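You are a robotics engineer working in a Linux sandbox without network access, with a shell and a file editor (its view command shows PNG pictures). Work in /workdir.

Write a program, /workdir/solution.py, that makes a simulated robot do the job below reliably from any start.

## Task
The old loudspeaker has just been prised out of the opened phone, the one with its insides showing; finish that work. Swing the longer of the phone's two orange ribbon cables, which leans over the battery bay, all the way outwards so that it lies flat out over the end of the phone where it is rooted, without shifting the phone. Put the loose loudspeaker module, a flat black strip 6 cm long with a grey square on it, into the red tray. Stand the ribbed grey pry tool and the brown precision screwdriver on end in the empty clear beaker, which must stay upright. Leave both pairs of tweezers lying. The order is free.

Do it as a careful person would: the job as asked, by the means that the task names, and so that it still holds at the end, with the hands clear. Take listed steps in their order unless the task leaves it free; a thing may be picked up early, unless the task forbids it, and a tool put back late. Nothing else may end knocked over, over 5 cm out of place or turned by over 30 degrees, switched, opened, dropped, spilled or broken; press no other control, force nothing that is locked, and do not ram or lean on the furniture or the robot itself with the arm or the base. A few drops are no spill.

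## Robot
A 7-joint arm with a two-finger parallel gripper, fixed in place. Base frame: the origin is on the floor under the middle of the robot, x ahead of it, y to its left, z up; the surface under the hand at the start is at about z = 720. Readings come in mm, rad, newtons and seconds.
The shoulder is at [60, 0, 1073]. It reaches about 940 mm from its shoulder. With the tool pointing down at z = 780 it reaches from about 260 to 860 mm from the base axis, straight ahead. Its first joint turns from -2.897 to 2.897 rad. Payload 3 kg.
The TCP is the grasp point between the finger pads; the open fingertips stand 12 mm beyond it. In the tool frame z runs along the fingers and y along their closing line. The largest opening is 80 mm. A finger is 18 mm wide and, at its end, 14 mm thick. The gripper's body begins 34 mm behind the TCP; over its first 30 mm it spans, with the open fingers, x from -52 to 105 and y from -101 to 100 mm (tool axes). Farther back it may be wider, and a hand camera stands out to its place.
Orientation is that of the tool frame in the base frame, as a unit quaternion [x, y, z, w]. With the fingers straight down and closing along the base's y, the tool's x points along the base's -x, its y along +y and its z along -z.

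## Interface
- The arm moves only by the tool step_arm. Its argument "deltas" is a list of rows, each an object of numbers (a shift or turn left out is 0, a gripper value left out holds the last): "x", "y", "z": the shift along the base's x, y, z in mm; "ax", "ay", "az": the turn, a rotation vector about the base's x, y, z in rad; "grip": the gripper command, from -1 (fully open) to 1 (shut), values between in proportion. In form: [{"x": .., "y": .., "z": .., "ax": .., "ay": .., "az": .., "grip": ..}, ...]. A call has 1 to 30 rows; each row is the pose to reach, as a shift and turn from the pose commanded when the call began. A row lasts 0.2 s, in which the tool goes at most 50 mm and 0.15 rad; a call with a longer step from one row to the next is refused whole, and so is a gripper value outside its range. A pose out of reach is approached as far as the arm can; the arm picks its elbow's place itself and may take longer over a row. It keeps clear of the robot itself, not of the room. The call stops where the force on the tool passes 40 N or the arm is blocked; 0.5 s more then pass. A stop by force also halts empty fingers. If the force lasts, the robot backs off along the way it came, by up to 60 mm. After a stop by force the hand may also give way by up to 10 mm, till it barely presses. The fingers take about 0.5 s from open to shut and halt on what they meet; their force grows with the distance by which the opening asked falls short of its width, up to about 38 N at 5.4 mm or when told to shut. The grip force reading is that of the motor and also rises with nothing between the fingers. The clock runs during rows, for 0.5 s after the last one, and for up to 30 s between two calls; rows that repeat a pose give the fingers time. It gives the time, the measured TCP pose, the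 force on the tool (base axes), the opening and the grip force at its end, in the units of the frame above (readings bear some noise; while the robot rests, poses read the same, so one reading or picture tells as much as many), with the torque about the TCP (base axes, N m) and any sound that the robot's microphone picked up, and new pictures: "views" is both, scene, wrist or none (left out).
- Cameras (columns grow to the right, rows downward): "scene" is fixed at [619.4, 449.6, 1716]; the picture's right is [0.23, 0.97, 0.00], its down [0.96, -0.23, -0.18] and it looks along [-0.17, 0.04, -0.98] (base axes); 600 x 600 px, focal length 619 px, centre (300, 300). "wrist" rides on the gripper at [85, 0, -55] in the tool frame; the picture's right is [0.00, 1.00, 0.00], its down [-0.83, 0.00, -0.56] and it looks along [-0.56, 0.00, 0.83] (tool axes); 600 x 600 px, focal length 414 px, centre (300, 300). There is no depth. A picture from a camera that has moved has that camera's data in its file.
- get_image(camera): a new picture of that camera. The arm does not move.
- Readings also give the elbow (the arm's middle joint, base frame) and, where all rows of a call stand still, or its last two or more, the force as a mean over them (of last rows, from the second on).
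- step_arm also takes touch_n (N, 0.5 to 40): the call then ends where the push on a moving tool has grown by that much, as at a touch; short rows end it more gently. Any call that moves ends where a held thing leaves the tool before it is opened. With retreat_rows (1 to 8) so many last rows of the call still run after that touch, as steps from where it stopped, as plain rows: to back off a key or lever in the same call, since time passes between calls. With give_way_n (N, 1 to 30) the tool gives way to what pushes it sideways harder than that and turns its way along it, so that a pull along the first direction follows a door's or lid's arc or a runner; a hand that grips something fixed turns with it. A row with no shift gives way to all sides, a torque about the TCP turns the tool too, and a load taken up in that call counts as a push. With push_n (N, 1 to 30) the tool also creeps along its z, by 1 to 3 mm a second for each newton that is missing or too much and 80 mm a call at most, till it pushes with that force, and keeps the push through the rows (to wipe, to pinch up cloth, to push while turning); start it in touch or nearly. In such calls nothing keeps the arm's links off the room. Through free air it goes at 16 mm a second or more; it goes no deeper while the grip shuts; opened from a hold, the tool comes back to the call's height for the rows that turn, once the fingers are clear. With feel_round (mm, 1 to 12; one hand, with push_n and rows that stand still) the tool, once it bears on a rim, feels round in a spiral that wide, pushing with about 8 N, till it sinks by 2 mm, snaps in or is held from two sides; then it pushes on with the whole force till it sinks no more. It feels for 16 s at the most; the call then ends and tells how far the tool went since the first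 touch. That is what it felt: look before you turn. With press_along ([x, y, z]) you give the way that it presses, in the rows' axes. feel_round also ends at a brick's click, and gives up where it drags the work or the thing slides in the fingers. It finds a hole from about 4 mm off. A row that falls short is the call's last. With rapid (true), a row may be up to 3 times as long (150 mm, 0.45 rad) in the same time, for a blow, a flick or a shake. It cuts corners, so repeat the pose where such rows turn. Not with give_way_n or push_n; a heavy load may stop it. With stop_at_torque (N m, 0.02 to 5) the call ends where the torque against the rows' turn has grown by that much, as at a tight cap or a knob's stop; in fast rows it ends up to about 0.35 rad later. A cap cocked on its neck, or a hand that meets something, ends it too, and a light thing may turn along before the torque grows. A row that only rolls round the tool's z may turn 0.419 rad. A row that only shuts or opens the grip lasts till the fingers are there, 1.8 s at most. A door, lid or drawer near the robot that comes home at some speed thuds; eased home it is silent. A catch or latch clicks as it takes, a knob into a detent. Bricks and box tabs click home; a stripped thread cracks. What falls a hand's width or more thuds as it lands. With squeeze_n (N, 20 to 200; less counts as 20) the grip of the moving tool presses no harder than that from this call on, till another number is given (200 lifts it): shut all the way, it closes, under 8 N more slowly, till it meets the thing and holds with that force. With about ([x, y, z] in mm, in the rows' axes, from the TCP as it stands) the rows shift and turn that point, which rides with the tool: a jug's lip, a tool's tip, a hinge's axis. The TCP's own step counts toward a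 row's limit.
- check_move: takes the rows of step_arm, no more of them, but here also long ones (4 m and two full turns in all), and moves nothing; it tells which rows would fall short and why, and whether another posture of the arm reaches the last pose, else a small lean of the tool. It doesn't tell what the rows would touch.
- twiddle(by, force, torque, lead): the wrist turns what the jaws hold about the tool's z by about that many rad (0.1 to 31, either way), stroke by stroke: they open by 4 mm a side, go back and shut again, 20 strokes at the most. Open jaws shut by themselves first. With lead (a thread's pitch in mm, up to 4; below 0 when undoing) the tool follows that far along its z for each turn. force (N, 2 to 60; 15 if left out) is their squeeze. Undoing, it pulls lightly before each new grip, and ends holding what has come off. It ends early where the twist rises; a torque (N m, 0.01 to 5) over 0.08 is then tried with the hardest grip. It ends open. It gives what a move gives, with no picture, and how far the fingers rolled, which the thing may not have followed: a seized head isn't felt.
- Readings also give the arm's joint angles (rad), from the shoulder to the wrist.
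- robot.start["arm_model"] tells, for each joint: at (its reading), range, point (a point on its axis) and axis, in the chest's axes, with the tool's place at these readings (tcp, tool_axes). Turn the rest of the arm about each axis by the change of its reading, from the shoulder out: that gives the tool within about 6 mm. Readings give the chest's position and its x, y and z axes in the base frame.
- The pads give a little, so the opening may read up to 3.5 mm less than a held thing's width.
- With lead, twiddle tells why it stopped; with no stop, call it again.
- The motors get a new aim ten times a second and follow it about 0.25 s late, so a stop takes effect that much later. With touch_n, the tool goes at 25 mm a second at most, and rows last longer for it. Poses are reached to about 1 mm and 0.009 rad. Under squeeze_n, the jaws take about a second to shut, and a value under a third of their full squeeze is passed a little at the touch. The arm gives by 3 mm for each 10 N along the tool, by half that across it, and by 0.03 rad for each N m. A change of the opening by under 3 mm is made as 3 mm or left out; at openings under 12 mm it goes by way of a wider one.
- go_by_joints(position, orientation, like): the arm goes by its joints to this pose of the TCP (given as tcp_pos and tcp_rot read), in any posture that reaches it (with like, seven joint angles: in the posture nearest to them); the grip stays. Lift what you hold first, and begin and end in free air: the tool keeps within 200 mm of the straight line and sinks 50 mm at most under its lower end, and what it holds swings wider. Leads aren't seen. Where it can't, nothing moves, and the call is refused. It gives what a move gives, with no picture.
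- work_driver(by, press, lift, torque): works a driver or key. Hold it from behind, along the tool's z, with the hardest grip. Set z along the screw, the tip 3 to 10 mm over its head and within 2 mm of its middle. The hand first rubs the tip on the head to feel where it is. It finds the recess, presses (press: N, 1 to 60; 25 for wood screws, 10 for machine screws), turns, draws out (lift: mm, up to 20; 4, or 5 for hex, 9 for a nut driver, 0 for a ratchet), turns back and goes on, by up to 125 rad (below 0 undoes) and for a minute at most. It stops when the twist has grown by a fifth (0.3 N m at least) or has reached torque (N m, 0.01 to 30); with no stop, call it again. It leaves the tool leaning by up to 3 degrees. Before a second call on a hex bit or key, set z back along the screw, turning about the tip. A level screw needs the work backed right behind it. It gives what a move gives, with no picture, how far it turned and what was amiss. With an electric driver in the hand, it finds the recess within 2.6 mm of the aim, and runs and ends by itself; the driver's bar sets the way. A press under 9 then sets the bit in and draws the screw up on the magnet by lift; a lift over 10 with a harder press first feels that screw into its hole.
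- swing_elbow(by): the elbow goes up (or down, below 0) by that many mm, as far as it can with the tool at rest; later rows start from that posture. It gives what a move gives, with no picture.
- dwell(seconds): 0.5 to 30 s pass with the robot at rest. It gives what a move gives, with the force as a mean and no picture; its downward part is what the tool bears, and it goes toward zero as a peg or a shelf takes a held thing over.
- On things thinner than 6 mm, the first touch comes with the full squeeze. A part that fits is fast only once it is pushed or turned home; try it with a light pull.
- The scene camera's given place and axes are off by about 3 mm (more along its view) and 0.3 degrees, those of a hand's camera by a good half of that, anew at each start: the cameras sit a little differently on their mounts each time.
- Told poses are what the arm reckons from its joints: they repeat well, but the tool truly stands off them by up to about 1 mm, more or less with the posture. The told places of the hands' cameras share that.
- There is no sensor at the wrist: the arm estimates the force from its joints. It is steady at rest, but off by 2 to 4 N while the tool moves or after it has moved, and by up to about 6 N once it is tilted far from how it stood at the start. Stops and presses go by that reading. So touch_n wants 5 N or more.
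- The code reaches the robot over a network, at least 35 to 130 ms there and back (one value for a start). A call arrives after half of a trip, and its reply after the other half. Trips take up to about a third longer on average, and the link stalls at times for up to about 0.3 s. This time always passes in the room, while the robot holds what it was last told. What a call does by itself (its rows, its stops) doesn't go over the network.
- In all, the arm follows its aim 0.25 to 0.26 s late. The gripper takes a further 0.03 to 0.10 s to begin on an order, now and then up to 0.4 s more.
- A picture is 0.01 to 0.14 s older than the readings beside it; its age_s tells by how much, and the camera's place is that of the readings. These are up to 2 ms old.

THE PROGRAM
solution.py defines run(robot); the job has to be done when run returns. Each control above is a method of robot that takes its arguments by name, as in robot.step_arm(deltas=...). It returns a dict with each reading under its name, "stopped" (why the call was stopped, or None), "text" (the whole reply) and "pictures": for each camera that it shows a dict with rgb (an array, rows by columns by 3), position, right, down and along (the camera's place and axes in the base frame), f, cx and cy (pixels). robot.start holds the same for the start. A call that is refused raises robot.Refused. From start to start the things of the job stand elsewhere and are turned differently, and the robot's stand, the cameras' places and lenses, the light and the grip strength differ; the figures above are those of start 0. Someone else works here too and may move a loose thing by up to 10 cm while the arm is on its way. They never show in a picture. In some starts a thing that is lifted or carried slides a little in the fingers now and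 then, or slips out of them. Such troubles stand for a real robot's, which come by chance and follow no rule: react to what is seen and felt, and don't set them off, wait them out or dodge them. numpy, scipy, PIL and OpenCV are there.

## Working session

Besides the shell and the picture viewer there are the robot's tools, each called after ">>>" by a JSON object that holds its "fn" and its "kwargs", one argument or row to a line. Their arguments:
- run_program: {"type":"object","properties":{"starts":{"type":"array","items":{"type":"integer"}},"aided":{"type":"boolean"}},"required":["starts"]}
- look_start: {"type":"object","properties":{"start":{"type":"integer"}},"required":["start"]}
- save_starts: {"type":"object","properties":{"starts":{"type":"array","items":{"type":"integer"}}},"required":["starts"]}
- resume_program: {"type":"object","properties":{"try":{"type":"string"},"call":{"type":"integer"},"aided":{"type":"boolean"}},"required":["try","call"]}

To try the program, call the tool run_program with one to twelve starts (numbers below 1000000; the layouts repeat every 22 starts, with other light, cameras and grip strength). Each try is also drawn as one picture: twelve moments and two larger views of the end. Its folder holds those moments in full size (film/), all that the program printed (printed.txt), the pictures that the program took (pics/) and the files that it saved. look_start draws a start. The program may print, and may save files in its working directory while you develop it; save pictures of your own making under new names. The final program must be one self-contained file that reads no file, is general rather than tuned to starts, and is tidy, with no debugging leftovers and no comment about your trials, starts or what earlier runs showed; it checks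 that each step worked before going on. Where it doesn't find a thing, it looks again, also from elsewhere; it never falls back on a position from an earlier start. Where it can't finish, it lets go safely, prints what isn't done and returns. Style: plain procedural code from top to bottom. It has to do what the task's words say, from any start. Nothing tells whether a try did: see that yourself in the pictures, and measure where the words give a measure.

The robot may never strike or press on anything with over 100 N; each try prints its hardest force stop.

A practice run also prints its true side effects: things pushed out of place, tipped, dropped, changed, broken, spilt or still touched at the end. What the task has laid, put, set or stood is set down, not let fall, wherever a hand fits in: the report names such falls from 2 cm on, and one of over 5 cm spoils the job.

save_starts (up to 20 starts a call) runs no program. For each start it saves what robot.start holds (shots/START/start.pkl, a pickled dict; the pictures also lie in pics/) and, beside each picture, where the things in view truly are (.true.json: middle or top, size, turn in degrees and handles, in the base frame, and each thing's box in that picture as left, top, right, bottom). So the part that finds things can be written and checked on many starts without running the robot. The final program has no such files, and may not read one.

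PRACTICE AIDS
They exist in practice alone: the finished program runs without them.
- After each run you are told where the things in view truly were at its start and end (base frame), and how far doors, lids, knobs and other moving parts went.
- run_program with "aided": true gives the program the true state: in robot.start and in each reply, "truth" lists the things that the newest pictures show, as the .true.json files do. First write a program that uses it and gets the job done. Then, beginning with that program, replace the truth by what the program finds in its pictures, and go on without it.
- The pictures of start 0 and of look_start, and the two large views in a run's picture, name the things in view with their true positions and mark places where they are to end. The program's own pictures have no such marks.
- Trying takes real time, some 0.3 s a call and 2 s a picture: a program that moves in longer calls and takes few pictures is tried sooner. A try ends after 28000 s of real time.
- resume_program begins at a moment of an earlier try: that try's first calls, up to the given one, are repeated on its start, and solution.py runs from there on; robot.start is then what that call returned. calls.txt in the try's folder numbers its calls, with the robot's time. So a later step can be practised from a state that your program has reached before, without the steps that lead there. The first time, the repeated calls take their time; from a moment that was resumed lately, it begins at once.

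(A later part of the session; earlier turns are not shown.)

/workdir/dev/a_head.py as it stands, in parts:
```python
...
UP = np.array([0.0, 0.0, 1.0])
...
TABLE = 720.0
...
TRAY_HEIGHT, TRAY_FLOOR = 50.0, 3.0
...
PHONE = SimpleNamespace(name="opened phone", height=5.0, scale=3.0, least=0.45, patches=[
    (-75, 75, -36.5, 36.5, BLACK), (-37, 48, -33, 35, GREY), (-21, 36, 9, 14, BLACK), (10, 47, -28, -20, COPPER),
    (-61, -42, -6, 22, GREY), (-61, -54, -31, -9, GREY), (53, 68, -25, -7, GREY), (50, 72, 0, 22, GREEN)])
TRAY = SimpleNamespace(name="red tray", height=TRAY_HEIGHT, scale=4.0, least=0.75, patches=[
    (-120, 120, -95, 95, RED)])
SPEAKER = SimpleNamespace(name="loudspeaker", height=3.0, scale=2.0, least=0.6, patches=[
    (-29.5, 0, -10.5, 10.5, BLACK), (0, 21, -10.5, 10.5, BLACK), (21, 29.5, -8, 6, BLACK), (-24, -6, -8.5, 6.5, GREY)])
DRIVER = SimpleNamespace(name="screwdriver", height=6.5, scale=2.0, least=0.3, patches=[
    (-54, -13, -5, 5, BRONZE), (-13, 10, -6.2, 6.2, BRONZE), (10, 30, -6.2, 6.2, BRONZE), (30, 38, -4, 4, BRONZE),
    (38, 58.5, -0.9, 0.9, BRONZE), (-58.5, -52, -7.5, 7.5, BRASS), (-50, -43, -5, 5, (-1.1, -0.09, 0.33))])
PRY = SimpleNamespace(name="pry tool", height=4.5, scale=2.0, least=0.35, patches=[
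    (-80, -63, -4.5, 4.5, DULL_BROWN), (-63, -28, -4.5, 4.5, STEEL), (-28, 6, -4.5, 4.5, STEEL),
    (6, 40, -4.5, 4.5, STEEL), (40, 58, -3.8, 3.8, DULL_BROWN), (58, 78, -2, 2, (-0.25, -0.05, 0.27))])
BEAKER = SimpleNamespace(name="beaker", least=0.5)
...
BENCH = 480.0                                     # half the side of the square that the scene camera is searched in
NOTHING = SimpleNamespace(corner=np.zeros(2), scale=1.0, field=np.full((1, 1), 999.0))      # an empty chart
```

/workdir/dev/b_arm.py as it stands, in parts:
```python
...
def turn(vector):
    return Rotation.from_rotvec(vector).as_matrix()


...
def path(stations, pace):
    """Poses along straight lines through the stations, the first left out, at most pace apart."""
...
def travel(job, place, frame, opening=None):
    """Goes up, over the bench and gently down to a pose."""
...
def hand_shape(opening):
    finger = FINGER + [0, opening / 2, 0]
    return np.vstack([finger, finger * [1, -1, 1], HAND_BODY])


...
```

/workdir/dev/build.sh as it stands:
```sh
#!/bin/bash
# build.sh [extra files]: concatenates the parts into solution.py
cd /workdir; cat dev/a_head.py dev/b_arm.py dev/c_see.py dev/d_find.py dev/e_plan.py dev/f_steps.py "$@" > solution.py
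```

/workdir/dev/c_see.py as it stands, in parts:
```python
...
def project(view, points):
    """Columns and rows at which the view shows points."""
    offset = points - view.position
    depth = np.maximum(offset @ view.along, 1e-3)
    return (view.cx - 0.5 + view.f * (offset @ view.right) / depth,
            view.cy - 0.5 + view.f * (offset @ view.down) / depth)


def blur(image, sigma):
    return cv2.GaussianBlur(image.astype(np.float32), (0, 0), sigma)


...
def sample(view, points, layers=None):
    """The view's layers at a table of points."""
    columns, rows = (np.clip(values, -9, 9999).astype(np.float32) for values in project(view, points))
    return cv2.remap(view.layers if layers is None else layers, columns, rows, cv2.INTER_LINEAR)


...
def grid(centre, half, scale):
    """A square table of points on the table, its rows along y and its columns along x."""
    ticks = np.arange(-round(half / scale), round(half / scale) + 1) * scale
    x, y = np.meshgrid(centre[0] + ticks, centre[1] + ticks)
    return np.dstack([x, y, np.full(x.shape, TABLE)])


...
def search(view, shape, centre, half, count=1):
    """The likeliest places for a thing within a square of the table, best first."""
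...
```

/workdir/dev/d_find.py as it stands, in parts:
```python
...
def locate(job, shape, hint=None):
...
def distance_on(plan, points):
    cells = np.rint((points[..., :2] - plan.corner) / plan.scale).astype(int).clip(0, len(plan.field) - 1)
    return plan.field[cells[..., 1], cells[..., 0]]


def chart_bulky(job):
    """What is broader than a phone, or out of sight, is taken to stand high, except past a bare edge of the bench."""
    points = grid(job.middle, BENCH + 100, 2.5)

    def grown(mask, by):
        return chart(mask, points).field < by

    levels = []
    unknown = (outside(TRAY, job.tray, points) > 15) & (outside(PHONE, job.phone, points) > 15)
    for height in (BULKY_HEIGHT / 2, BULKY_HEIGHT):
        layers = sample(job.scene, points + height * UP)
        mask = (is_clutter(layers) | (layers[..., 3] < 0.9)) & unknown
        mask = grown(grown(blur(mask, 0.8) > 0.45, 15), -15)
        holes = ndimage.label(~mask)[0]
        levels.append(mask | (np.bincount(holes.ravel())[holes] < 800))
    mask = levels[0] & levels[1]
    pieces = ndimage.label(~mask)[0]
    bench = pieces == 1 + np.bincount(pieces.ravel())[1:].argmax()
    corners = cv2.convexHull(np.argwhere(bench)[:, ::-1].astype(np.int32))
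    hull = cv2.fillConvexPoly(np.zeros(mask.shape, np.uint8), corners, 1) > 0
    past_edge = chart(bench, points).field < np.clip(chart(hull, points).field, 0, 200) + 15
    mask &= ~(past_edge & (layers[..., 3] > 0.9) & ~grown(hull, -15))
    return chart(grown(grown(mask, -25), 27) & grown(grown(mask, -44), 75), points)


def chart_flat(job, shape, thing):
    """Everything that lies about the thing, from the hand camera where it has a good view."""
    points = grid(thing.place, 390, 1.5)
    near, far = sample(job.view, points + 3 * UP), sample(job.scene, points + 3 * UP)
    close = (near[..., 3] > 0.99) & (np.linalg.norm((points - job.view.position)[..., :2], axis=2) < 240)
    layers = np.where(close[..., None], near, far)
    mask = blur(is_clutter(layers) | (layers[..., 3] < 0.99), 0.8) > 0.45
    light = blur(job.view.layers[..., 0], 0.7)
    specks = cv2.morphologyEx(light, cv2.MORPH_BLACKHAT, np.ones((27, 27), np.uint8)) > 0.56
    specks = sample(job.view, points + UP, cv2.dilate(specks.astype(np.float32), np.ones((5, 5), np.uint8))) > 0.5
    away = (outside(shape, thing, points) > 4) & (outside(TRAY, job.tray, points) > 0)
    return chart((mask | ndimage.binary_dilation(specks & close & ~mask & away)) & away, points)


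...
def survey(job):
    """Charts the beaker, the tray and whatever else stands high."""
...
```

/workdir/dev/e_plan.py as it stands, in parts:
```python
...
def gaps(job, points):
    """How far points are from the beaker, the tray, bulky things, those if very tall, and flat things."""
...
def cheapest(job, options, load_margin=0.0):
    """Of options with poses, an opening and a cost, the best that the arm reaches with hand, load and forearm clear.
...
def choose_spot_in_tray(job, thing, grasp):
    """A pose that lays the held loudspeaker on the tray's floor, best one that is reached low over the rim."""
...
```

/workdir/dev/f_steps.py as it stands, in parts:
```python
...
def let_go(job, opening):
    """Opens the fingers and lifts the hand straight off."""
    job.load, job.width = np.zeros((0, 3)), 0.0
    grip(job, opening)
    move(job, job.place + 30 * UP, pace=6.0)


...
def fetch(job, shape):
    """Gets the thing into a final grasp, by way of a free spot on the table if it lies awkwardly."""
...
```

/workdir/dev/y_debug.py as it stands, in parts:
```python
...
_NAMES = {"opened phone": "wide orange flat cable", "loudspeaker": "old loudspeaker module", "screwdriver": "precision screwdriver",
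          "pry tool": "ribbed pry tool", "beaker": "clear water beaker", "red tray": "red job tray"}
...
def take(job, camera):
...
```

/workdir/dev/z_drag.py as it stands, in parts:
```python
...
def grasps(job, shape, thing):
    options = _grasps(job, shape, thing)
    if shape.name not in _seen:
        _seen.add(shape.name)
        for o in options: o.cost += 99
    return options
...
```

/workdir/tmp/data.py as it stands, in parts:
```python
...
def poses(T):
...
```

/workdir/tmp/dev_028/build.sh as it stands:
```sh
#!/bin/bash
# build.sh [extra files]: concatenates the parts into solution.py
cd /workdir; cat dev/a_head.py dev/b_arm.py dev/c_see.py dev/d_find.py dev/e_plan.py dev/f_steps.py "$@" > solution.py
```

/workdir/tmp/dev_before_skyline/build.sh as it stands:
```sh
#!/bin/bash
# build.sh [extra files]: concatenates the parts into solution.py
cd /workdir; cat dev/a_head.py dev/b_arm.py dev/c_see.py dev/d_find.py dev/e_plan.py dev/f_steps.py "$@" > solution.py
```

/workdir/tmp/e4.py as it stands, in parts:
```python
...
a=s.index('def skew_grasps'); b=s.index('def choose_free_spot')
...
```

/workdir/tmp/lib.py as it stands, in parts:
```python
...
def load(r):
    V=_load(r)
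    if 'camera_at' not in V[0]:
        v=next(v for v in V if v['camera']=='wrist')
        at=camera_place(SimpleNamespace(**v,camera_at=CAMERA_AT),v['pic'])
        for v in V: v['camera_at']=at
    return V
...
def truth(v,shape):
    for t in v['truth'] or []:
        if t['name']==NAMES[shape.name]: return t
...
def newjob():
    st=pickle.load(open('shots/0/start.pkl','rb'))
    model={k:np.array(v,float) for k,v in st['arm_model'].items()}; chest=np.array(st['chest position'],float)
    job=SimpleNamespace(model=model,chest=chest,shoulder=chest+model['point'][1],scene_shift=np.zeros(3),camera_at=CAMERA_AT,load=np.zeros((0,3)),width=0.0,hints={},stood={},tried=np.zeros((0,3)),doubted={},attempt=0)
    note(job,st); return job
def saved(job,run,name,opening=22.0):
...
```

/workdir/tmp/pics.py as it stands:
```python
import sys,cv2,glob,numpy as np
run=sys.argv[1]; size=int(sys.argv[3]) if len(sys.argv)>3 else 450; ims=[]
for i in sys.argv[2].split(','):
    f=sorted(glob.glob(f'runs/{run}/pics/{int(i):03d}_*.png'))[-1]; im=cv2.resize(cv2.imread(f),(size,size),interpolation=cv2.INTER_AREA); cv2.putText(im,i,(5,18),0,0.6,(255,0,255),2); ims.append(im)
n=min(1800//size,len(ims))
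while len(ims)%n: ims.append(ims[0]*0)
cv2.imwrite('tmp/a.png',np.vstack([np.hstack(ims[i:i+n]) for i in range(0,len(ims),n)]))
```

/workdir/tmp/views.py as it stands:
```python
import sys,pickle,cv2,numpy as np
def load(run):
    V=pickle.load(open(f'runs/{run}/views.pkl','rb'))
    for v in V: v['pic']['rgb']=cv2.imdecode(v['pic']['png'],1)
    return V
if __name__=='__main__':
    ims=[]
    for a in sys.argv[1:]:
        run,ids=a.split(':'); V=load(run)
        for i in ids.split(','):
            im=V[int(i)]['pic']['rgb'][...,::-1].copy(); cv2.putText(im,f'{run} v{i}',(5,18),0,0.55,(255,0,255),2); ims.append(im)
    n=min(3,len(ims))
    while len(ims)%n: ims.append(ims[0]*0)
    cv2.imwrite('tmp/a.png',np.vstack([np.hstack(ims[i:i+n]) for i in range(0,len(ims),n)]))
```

View /workdir/tmp/a.png

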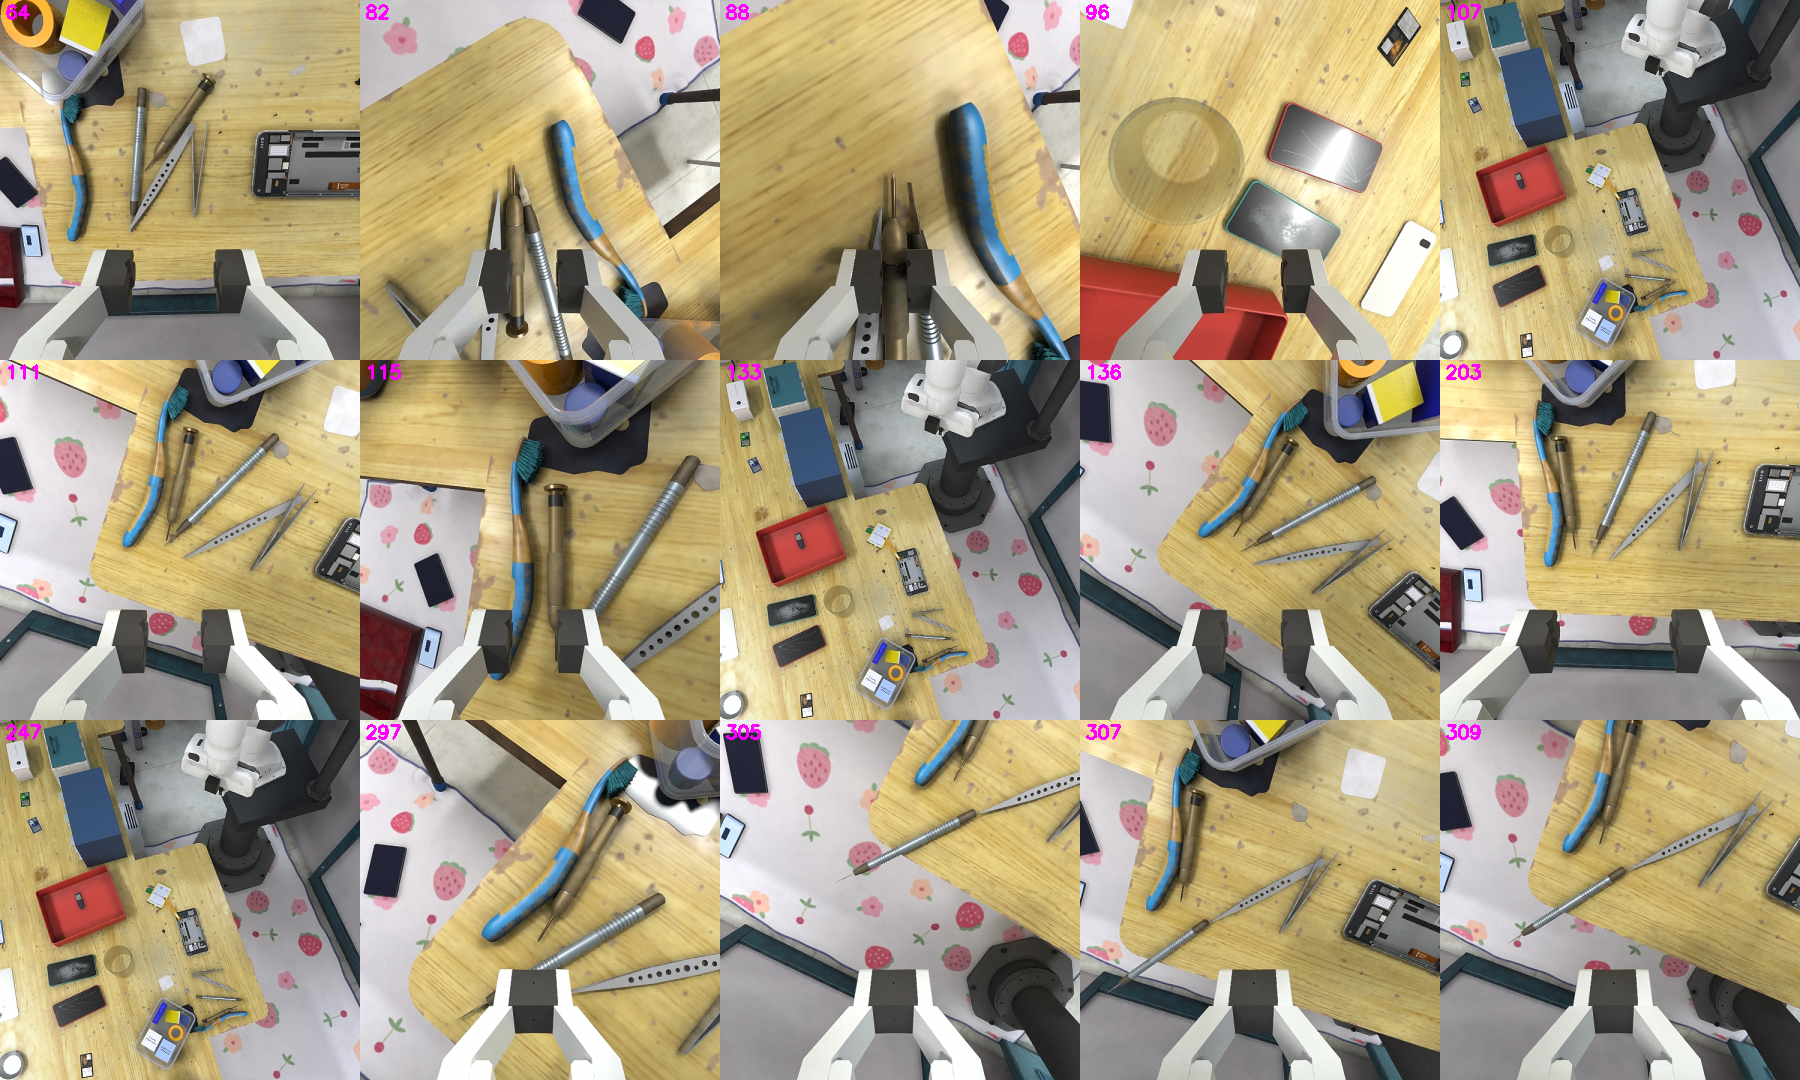

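```bash
cd /workdir && cat tmp/plan.py; cat > tmp/d131.py <<'EOF'
exec(open('tmp/lib.py').read())
run='045_start131'
job=newjob()
st=pickle.load(open('shots/21/start.pkl','rb')); job.model={k:np.array(v,float) for k,v in st['arm_model'].items()}; job.chest=np.array(st['chest position'],float)
job.scene=saved(job,run,'061_scene'); 
job.tray=search(job.scene,TRAY,job.middle,BENCH)[0]; job.phone=search(job.scene,PHONE,job.middle,BENCH)[0]; job.beaker=search(job.scene,BEAKER,job.middle,BENCH)[0]
sh=np.array([680,574,720.])-job.beaker.place; print(sh); job.scene.position=job.scene.position+sh; job.tray.place+=sh; job.beaker.place+=sh
job.bulky=chart_bulky(job)
job.view=saved(job,run,'064_wrist',44.)
im=cv2.resize(cv2.imread(f'runs/{run}/pics/061_scene.png'),None,fx=1.5,fy=1.5)
g=grid(job.middle,580,2.5).reshape(-1,3); d=distance_on(job.bulky,g); g=g[np.abs(d)<3]
for c,r in zip(*project(job.scene,g+45*UP)): cv2.circle(im,(int(1.5*c),int(1.5*r)),1,(0,255,255),-1)
cv2.imwrite('tmp/a.png',im)
for shape,at in ((DRIVER,(489,694)),(PRY,(451,735))):
    thing=search(job.view,shape,np.array([*at,720.]),130)[0]; job.flat=chart_flat(job,shape,thing)
    for job.attempt in range(4):
        job.tried=np.zeros((0,3))
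        try:
            o=cheapest(job,grasps(job,shape,thing)); print(shape.name,job.attempt,o.cost,o.final,np.min([gaps(job,p+hand_shape(o.opening)@f.T).min(0) for p,f in o.poses],0),o.poses[0][1][:,2]); break
        except RuntimeError as e: print(shape.name,job.attempt,e)
EOF
python3 tmp/d131.py
```

```text
import sys,time; sys.path.insert(0,'tmp'); sys.path.insert(0,'.')
from data import *
import solution as S, cv2
from types import SimpleNamespace as NS
np.set_printoptions(precision=0,suppress=True,linewidth=200)
def th(P,k): return NS(place=P[k][0]*[1,1,0]+[0,0,720],heading=P[k][1])
def mk(st,P):
    model={k:np.array(v,float) for k,v in st['arm_model'].items()}; chest=np.array(st['chest position'],float)
    v=S.read_picture(None,st['pictures']['scene'],'scene'); c=v.position+v.along*(S.TABLE-v.position[2])/v.along[2]
    job=NS(model=model,chest=chest,shoulder=chest+model['point'][1],middle=c,load=np.zeros((0,3)),width=0,tried=np.zeros((0,3)),stood={},scene=v,view=v,attempt=0)
    S.note(job,st)
    sp=S.search(v,S.SPEAKER,th(P,'speaker').place,25)[0]; v.position=v.position+th(P,'speaker').place-sp.place
    job.beaker=th(P,'beaker'); job.tray=th(P,'tray'); job.phone=th(P,'phone'); job.bulky=S.chart_bulky(job)
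    return job
def desc(o,t):
    p,f=o.poses[0]; a=S.level(t.heading)
    return 'c%.1f o%.0f u%.0f fw%.2f roll%.2f cam%+d %s g%s'%(o.total,o.opening,(p-t.place)@a,np.arcsin(f[:,2]@a),f[2,1],np.sign(f[:,0]@a+1e-2),'F' if o.final else 'relay',np.minimum(o.least,99)[[0,1,2,4]])
def G(job,shape,t,d):
    o=S.grasps(job,shape,t)
    for x in o: x.cost+=0 if x.final else d
    return S.cheapest(job,o)
def setload(job,shape,t,g):
    job.origin=g.poses[0]
    u0,u1,v0,v1=S.outline(shape); body=S.block((u0,u1),(v0,v1),(0,2*shape.middle),8)@S.turn(S.UP*t.heading).T
    job.load=(t.place+body-g.poses[0][0])@g.poses[0][1]
if __name__=='__main__':
  for s,st,P in scenes(eval(sys.argv[1])):
    t0=time.time(); job=mk(st,P); out=[]
    C=S.cheapest; last=[None]
    def ch(*a,**k):
        o=last[0]=C(*a,**k); o.least=np.min([S.gaps(job,p+S.hand_shape(o.opening)@f.T).min(0) for p,f in o.poses],0)
        q=S.postures(job,*(np.array([p[i] for p in o.poses]) for i in (0,1)))[0]; o.total=o.cost+S.crowding(o.least)+S.strain(job,q).max()
        if S.strain(job,q).max()>0.3: out.append('[strain %.1f]'%S.strain(job,q).max())
        return o
    S.cheapest=ch
    try:
        ph=th(P,'phone'); job.flat=S.chart_flat(job,S.PHONE,ph); S.choose_sweep(job,ph); o=last[0]
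        out.append('cable c%.1f %s g%s'%(o.total,np.round(o.hand,1).tolist(),np.minimum(o.least,99)[[0,1,2,4]]))
    except RuntimeError as e: out.append('cable FAIL')
    taken=np.zeros((0,3)); gone=[]
    for k,shape in (('speaker',S.SPEAKER),('driver',S.DRIVER),('pry',S.PRY)):
      try:
        t=th(P,k); job.load=np.zeros((0,3)); job.flat=S.chart_flat(job,shape,t)
        pts=S.grid(t.place,390,1.5); m=job.flat.field<0
        for sh,tt in gone: m&=S.outside(sh,tt,pts)>(4 if sh is S.SPEAKER else 1.5)
        job.flat=S.chart(m,pts); gone.append((shape,t))
        g=G(job,shape,t,3); out.append(k[:3]+' '+desc(g,t)); setload(job,shape,t,g)
        if not g.final:
            o=S.choose_free_spot(job,shape,t,g); d=S.turn_between(g.poses[0][1],o.poses[0][1])[2]
            out.append('  spot c%.1f d%s tw%.1f'%(o.total,S.own_coordinates(th(P,'pry'),o.place)[:2],d))
            t=NS(place=o.place,heading=t.heading+d); job.load=np.zeros((0,3)); g=G(job,shape,t,7); out.append('  '+desc(g,t)); setload(job,shape,t,g)
        job.flat=S.NOTHING
        if k=='speaker': o=S.choose_spot_in_tray(job,t,g); out.append('tray c%.1f g%.0f'%(o.total,o.least[1]))
        else:
            p,f=g.poses[0]; down=S.level(t.heading)@f; foot=(t.place+shape.middle*S.UP-p)@f+S.outline(shape)[1]*down
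            o=S.choose_spot_in_beaker(job,foot,down); a=-(o.poses[0][1]@down); a[2]=0; job.stood[k]=np.outer(np.arange(-12,33,4),a/np.linalg.norm(a))
            out.append('in c%.1f drop%d tilt%.2f g%.0f'%(o.total,o.drop,np.arccos(-o.poses[0][1][2,2]),o.least[0]))
      except RuntimeError as e: out.append(k+' FAIL')
    S.cheapest=C
    print(s,' | '.join(out),'%.0fs'%(time.time()-t0),flush=True)
[-8.47  5.65  0.  ]
screwdriver 0 there is no room for the hand
screwdriver 1 there is no room for the hand
screwdriver 2 there is no room for the hand
screwdriver 3 there is no room for the hand
pry tool 0 2.0439000000000003 False [159.78 208.     5.   -25.74  -3.  ] [ 0.58  0.03 -0.81]
```

View /workdir/tmp/a.png

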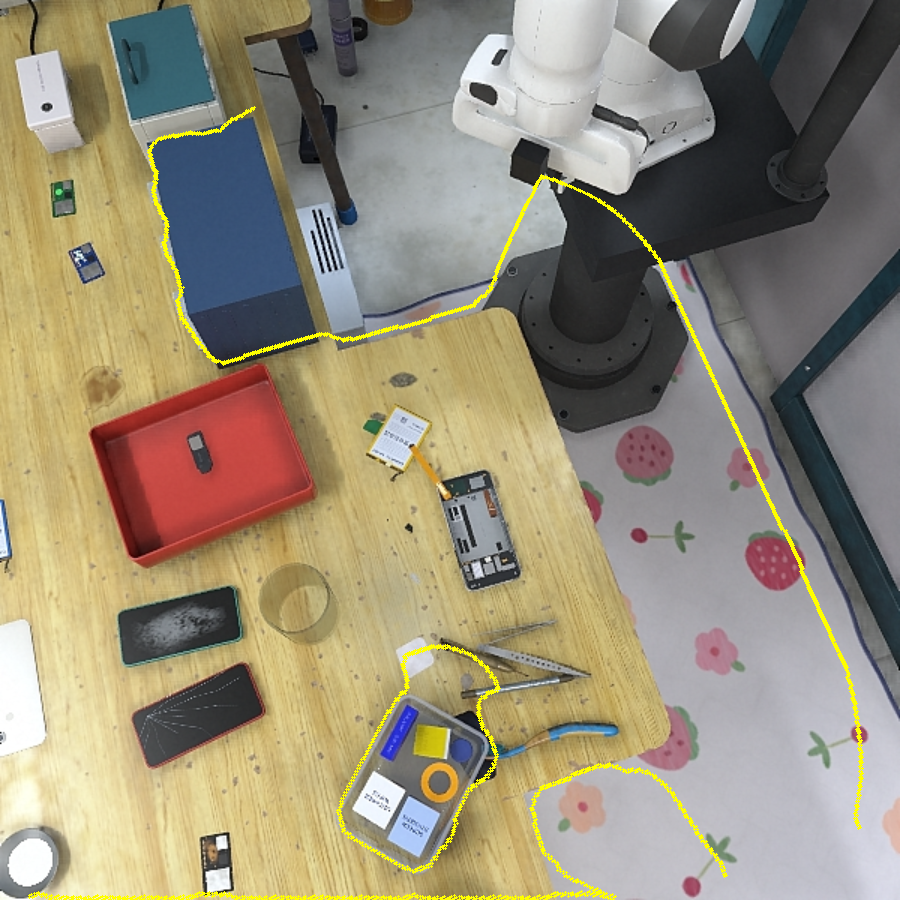

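```bash
cd /workdir && python3 tmp/pics.py 045_start134 27,36,41,62,106,116,147,153,158,170 360
```

```text
(no output)
```

View /workdir/tmp/a.png

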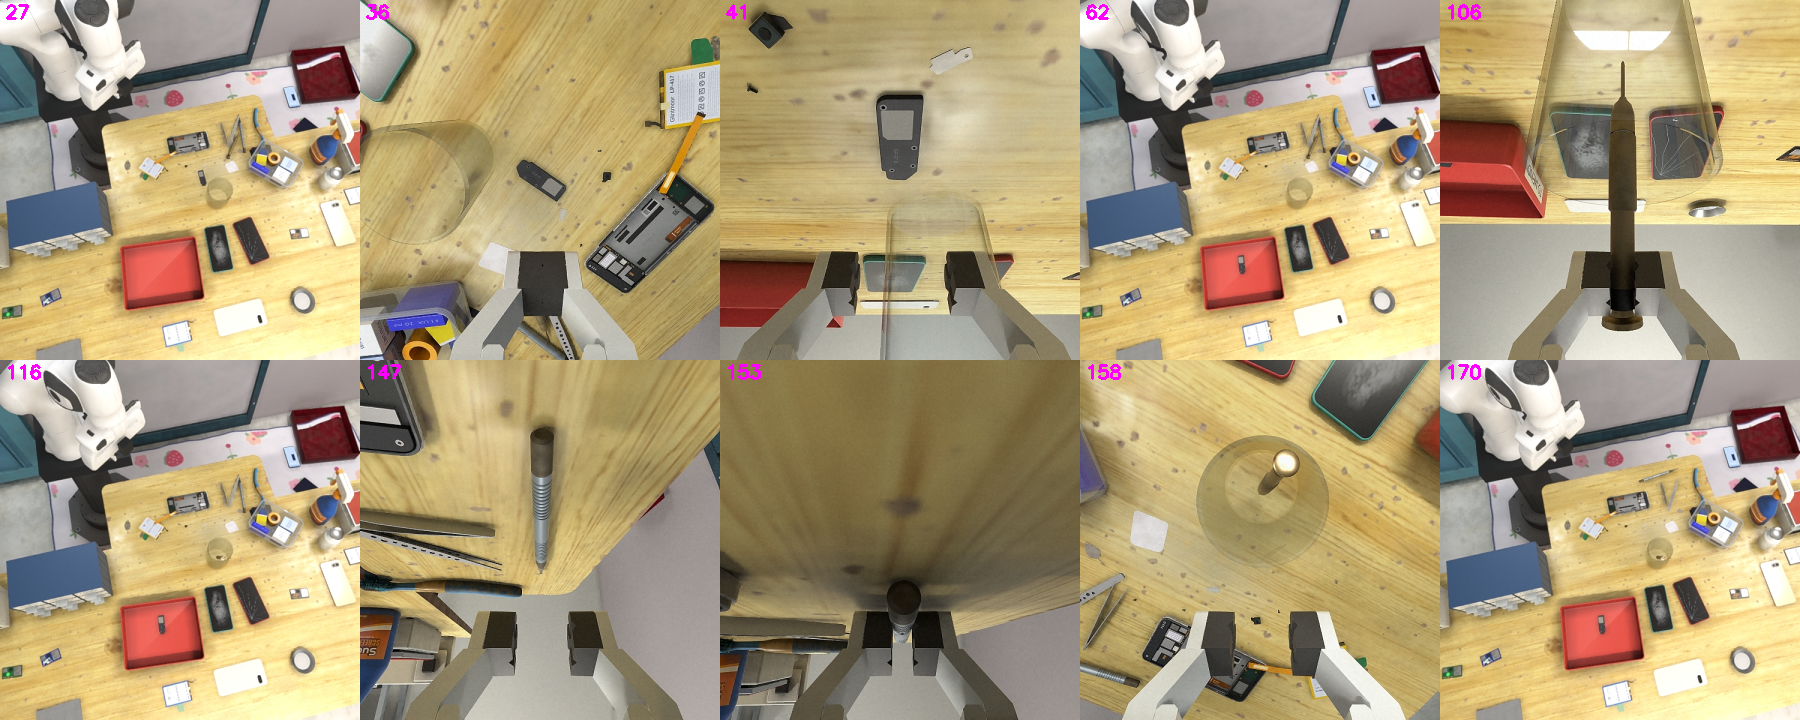

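```bash
cd /workdir && cat > tmp/bulk_data.py <<'EOF'
exec(open('tmp/lib.py').read())
import os
out=[]; seen=set()
for r in sorted(glob.glob('runs/*_start*'),reverse=True):
    s=int(r.split('start')[1]); run=r.split('/')[1]
    if s in seen or not os.path.exists(r+'/pics/002_scene.png'): continue
    job=newjob(); job.scene=saved(job,run,'002_scene')
    job.tray=search(job.scene,TRAY,job.middle,BENCH)[0]; job.phone=search(job.scene,PHONE,job.middle,BENCH)[0]
    if job.phone.score<0.5 or job.tray.score<0.7: print('skip',run,job.phone.score,job.tray.score); continue
    seen.add(s); out.append(dict(run=run,tray=job.tray,phone=job.phone))
pickle.dump(out,open('tmp/bulk.pkl','wb')); print(len(out))
EOF
time python3 tmp/bulk_data.py; python3 - <<'EOF'
import json,glob
t=json.load(open(glob.glob('/workdir/shots/4/pics/*scene*.true.json')[0]))
for x in (t if isinstance(t,list) else t['things']):
    if x.get('size') and x['size'][2]>8: print(x['name'],x['centre'],x['size'],x.get('yaw'))
EOF
```

```text
skip 045_start135 0.47063255 0.9874391
skip 010_start6 0.46120033 0.9875159
86
red job tray [661.0, 235.0, 745.0] [190.0, 240.0, 50.0] 94.0
ribbed pry tool [401.0, 635.0, 724.0] [160.0, 9.0, 9.0] 171.0
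clear water beaker [627.0, 497.0, 778.0] [80.0, 78.0, 115.0] -66.0
precision screwdriver [439.0, 594.0, 726.0] [109.0, 12.0, 12.0] -37.0
real	4m56.677s
user	4m55.846s
sys	0m1.587s
```

```bash
cd /workdir && cat > tmp/bulk_eval.py <<'EOF'
exec(open('tmp/lib.py').read())
import inspect
D=pickle.load(open('tmp/bulk.pkl','rb'))
src=open('dev/d_find.py').read(); src=src[src.index('def chart_bulky'):src.index('def chart_flat')]
old='grown(grown(blur(mask, 0.8) > 0.45, 15), -15)'
variants=eval(sys.argv[1])
fs=[]
for v in variants:
    g=dict(globals()); exec(src.replace(old,v) if v else src,g); fs.append(g['chart_bulky'])
u,v=np.meshgrid(np.arange(-420,-60,2.),np.arange(-120,330,2.),indexing='ij'); own=np.dstack([u,v,0*u])
M=[[] for f in fs]; avg=0
for d in D:
    job=newjob(); job.scene=saved(job,d['run'],'002_scene'); job.tray,job.phone=d['tray'],d['phone']
    pts=job.phone.place+own@turn(UP*job.phone.heading).T
    avg=avg+sample(job.scene,pts+UP*5,cv2.imread(f"runs/{d['run']}/pics/002_scene.png").astype(np.float32))/len(D)
    for m,f in zip(M,fs): m.append(distance_on(f(job),pts))
M=np.array(M); np.save('tmp/bulkM.npy',M.astype(np.float16))
ims=[]
for m in M:
    im=cv2.resize(avg.astype(np.uint8),None,fx=2,fy=2); fr=cv2.resize((m<0).mean(0),None,fx=2,fy=2)
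    for th,col in ((0.005,(0,0,255)),(0.05,(0,255,255)),(0.5,(0,255,0)),(0.95,(255,255,0)),(0.995,(255,0,0))):
        cs,_=cv2.findContours((fr>th).astype(np.uint8),cv2.RETR_LIST,cv2.CHAIN_APPROX_NONE); cv2.drawContours(im,cs,-1,col,1)
    ims.append(im)
while len(ims)%4: ims.append(0*im)
cv2.imwrite('tmp/a.png',np.vstack([np.hstack(ims[i:i+4]) for i in range(0,len(ims),4)]))
EOF
time python3 tmp/bulk_eval.py '["", "grown(grown(grown(blur(mask, 0.8) > 0.45, -6), 21), -15)", "grown(grown(grown(blur(mask, 1.5) > 0.45, -8), 25), -17)", "grown(grown(blur(mask, 0.8) > 0.45, 8), -8)"]'
```

```text
real	1m43.622s
user	1m44.797s
sys	0m1.105s
```

View /workdir/tmp/a.png

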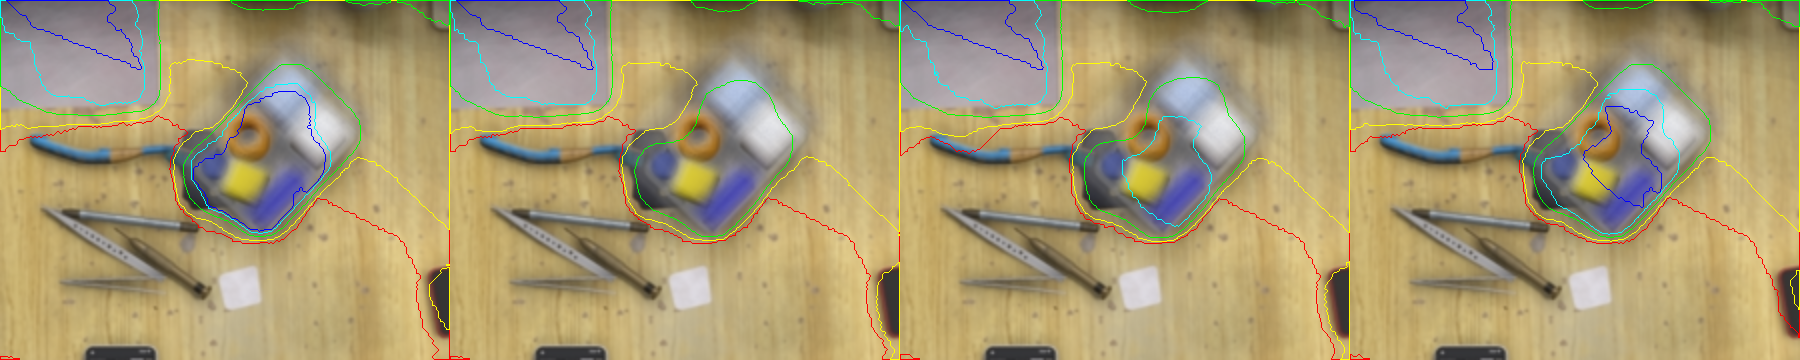

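```bash
cd /workdir && awk '{printf "%s:%s%s ", $1,$2,($4=="get_image"?"*":"")}' runs/043_start114/calls.txt | cut -d' ' -f78-112; cat > solution.py <<'EOF'
import numpy as np
def run(robot):
    z = robot.start["tcp_pos"][2]
    print("start", robot.start["tcp_pos"], robot.start["opening"])
    dz = 720 + 60 + 12 - z
    r = robot.step_arm(deltas=[dict(z=dz * k / 3) for k in (1, 2, 3, 3)])
    print(r["tcp_pos"], r["opening"])
    robot.step_arm(deltas=[dict(grip=0.0)] * 4)
    robot.step_arm(deltas=[dict(z=30), dict(z=60), dict(z=90)])
EOF
```

```text
78:205.8 79:211.8 80:211.8* 81:213.4 82:213.4* 83:213.5* 84:215.3 85:215.3* 86:225.3 87:225.3* 88:231.9 89:232.0* 90:237.2 91:237.2* 92:244.8 93:250.0 94:250.0* 95:250.9 96:253.7 97:255.9 98:257.0 99:258.6 100:260.0 101:261.0 102:261.7 103:263.3 104:266.0 105:266.7 106:267.7 107:269.2 108:270.9 109:273.0 110:273.1* 111:277.7 112:277.7*
```

>>> {"fn": "resume_program", "kwargs": {
  "try": "043_start114",
  "call": 99
}}

```text
start 114: the program ran to its end; ended at 263 s after 3 calls; force stops 0; side effects: speaker was dropped, not set down; old loudspeaker module was let fall 9 cm into its place; picture: runs/046_start114/film.png
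truly, at the start (base frame, mm): wide orange flat cable middle [421.0, 400.0, 734.0], turned to 158.0 degrees (shut 0.0, open 180.0); old loudspeaker module middle [537.0, 450.0, 722.0], turned -90.0 degrees; red job tray middle [661.0, 235.0, 745.0], turned 95.0 degrees; ribbed pry tool middle [401.0, 635.0, 724.0], turned 171.0 degrees; clear water beaker middle [627.0, 497.0, 778.0], turned -66.0 degrees; precision screwdriver middle [438.0, 594.0, 726.0], turned -37.0 degrees; wide cable plug middle [424.0, 454.0, 764.0], turned to -11.0 degrees (shut -25.0, open 1.0); wide cable middle middle [423.0, 428.0, 747.0], turned to -7.1 degrees (shut -25.0, open 1.0); short brown flat cable middle [371.0, 406.0, 723.0], turned to -0.0 degrees (shut 0.0, open 100.0); opened phone middle [396.0, 433.0, 724.0], turned -92.0 degrees; front camera module middle [480.0, 406.0, 722.0], turned -57.0 degrees; old phone battery lead middle [480.0, 335.0, 723.0], turned to -0.1 degrees (shut -10.0, open 170.0); small steel bracket middle [492.0, 470.0, 720.0], turned -90.0 degrees; old phone battery middle [458.0, 284.0, 722.0], turned -136.0 degrees; fine tweezer leaf middle [385.0, 568.0, 724.0], turned to 8.2 degrees (shut 0.0, open 8.0); fine tweezers middle [393.0, 575.0, 724.0], turned 1.0 degrees
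truly, at the end (base frame, mm): old loudspeaker module middle [661.0, 260.0, 726.0], turned -174.0 degrees; red job tray middle [661.0, 235.0, 745.0], turned 94.0 degrees; ribbed pry tool middle [401.0, 635.0, 724.0], turned 171.0 degrees; clear water beaker middle [627.0, 497.0, 778.0], turned -66.0 degrees; precision screwdriver middle [438.0, 594.0, 726.0], turned -37.0 degrees; ports drawer middle [599.0, 67.0, 839.0], slid to 0.0 (shut 0.0, open 105.0); old phone battery pull tab middle [486.0, 256.0, 722.0], turned to -9.0 degrees (shut -9.0, open 180.0); old phone battery lead middle [480.0, 335.0, 723.0], turned to -0.1 degrees (shut -10.0, open 170.0); old phone battery middle [458.0, 284.0, 722.0], turned -136.0 degrees; teal phone middle [785.0, 440.0, 724.0], turned -94.0 degrees; front camera module middle [480.0, 406.0, 722.0], turned -57.0 degrees; small parts cabinet middle [595.0, -20.0, 798.0], turned 90.0 degrees; small steel bracket middle [492.0, 470.0, 720.0], turned -90.0 degrees; red phone middle [785.0, 550.0, 724.0], turned -82.0 degrees; opened phone middle [396.0, 433.0, 724.0], turned -92.0 degrees; white pry card middle [519.0, 563.0, 720.0], turned -90.0 degrees
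truly, parts that move: wide orange flat cable turns from 0 (shut) to 180 (open) degrees: 158 at the start, -0 to 158 on the way, -0 at the end; wide cable plug turns from -25 (shut) to 1 (open) degrees: -11 at the start, -11 to 1 on the way, 1 at the end; wide cable middle turns from -25 (shut) to 1 (open) degrees: -7.1 at the start, -7.1 to -3.7 on the way, -3.7 at the end; short brown flat cable turns from 0 (shut) to 100 (open) degrees: -0 at the start, -0 to -0 on the way, -0 at the end; old phone battery lead turns from -10 (shut) to 170 (open) degrees: -0.1 at the start, -0.1 to -0.1 on the way, -0.1 at the end; fine tweezer leaf turns from 0 (shut) to 8 (open) degrees: 8.2 at the start, 8.2 to 8.2 on the way, 8.2 at the end; old phone battery pull tab turns from -9 (shut) to 180 (open) degrees: -9 at the start, -9 to -9 on the way, -9 at the end; ports drawer slides from 0 (shut) to 105 (open) mm: 0 at the start, 0 to 0 on the way, 0 at the end
start [660.6, 261.8, 761.4] 19.7
[660.5, 261.9, 792.5] 19.7
```

```bash
cd /workdir && cat > dev/z_fall.py <<'EOF'


def accomplish(job, shape, step, verify):
    if shape is not SPEAKER: return True
    job.attempt = 0; survey(job)
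    job.tray = locate(job, TRAY, job.tray.place)
    thing, grasp = fetch(job, shape); job.flat = NOTHING
    place, frame = choose_spot_in_tray(job, thing, grasp).poses[0]
    h = {250: 52, 300: 58, 350: 64}.get(int(round(job.phone.place[1] / 50 - 0.66) * 50), 58) if False else HEIGHTS[int(round(job.tray.place[0])) % 1 + int(np.argmin(np.abs(np.array([661, 771, 585]) - job.tray.place[0])))]
    travel(job, place + (h - TRAY_FLOOR) * UP, frame)
    job.robot.dwell(seconds=0.5); take(job, "wrist")
    print("height", h, (job.place + job.load @ job.frame.T)[:, 2].min() - TABLE, job.truth.get(_NAMES[shape.name]))
    let_go(job, 40.0)
    return True
HEIGHTS = (52, 58, 66)
def check_cable(job, shape): pass
check_speaker = check_tool = check_cable
EOF
dev/build.sh dev/y_debug.py dev/z_fall.py
```

```text
(no output)
```

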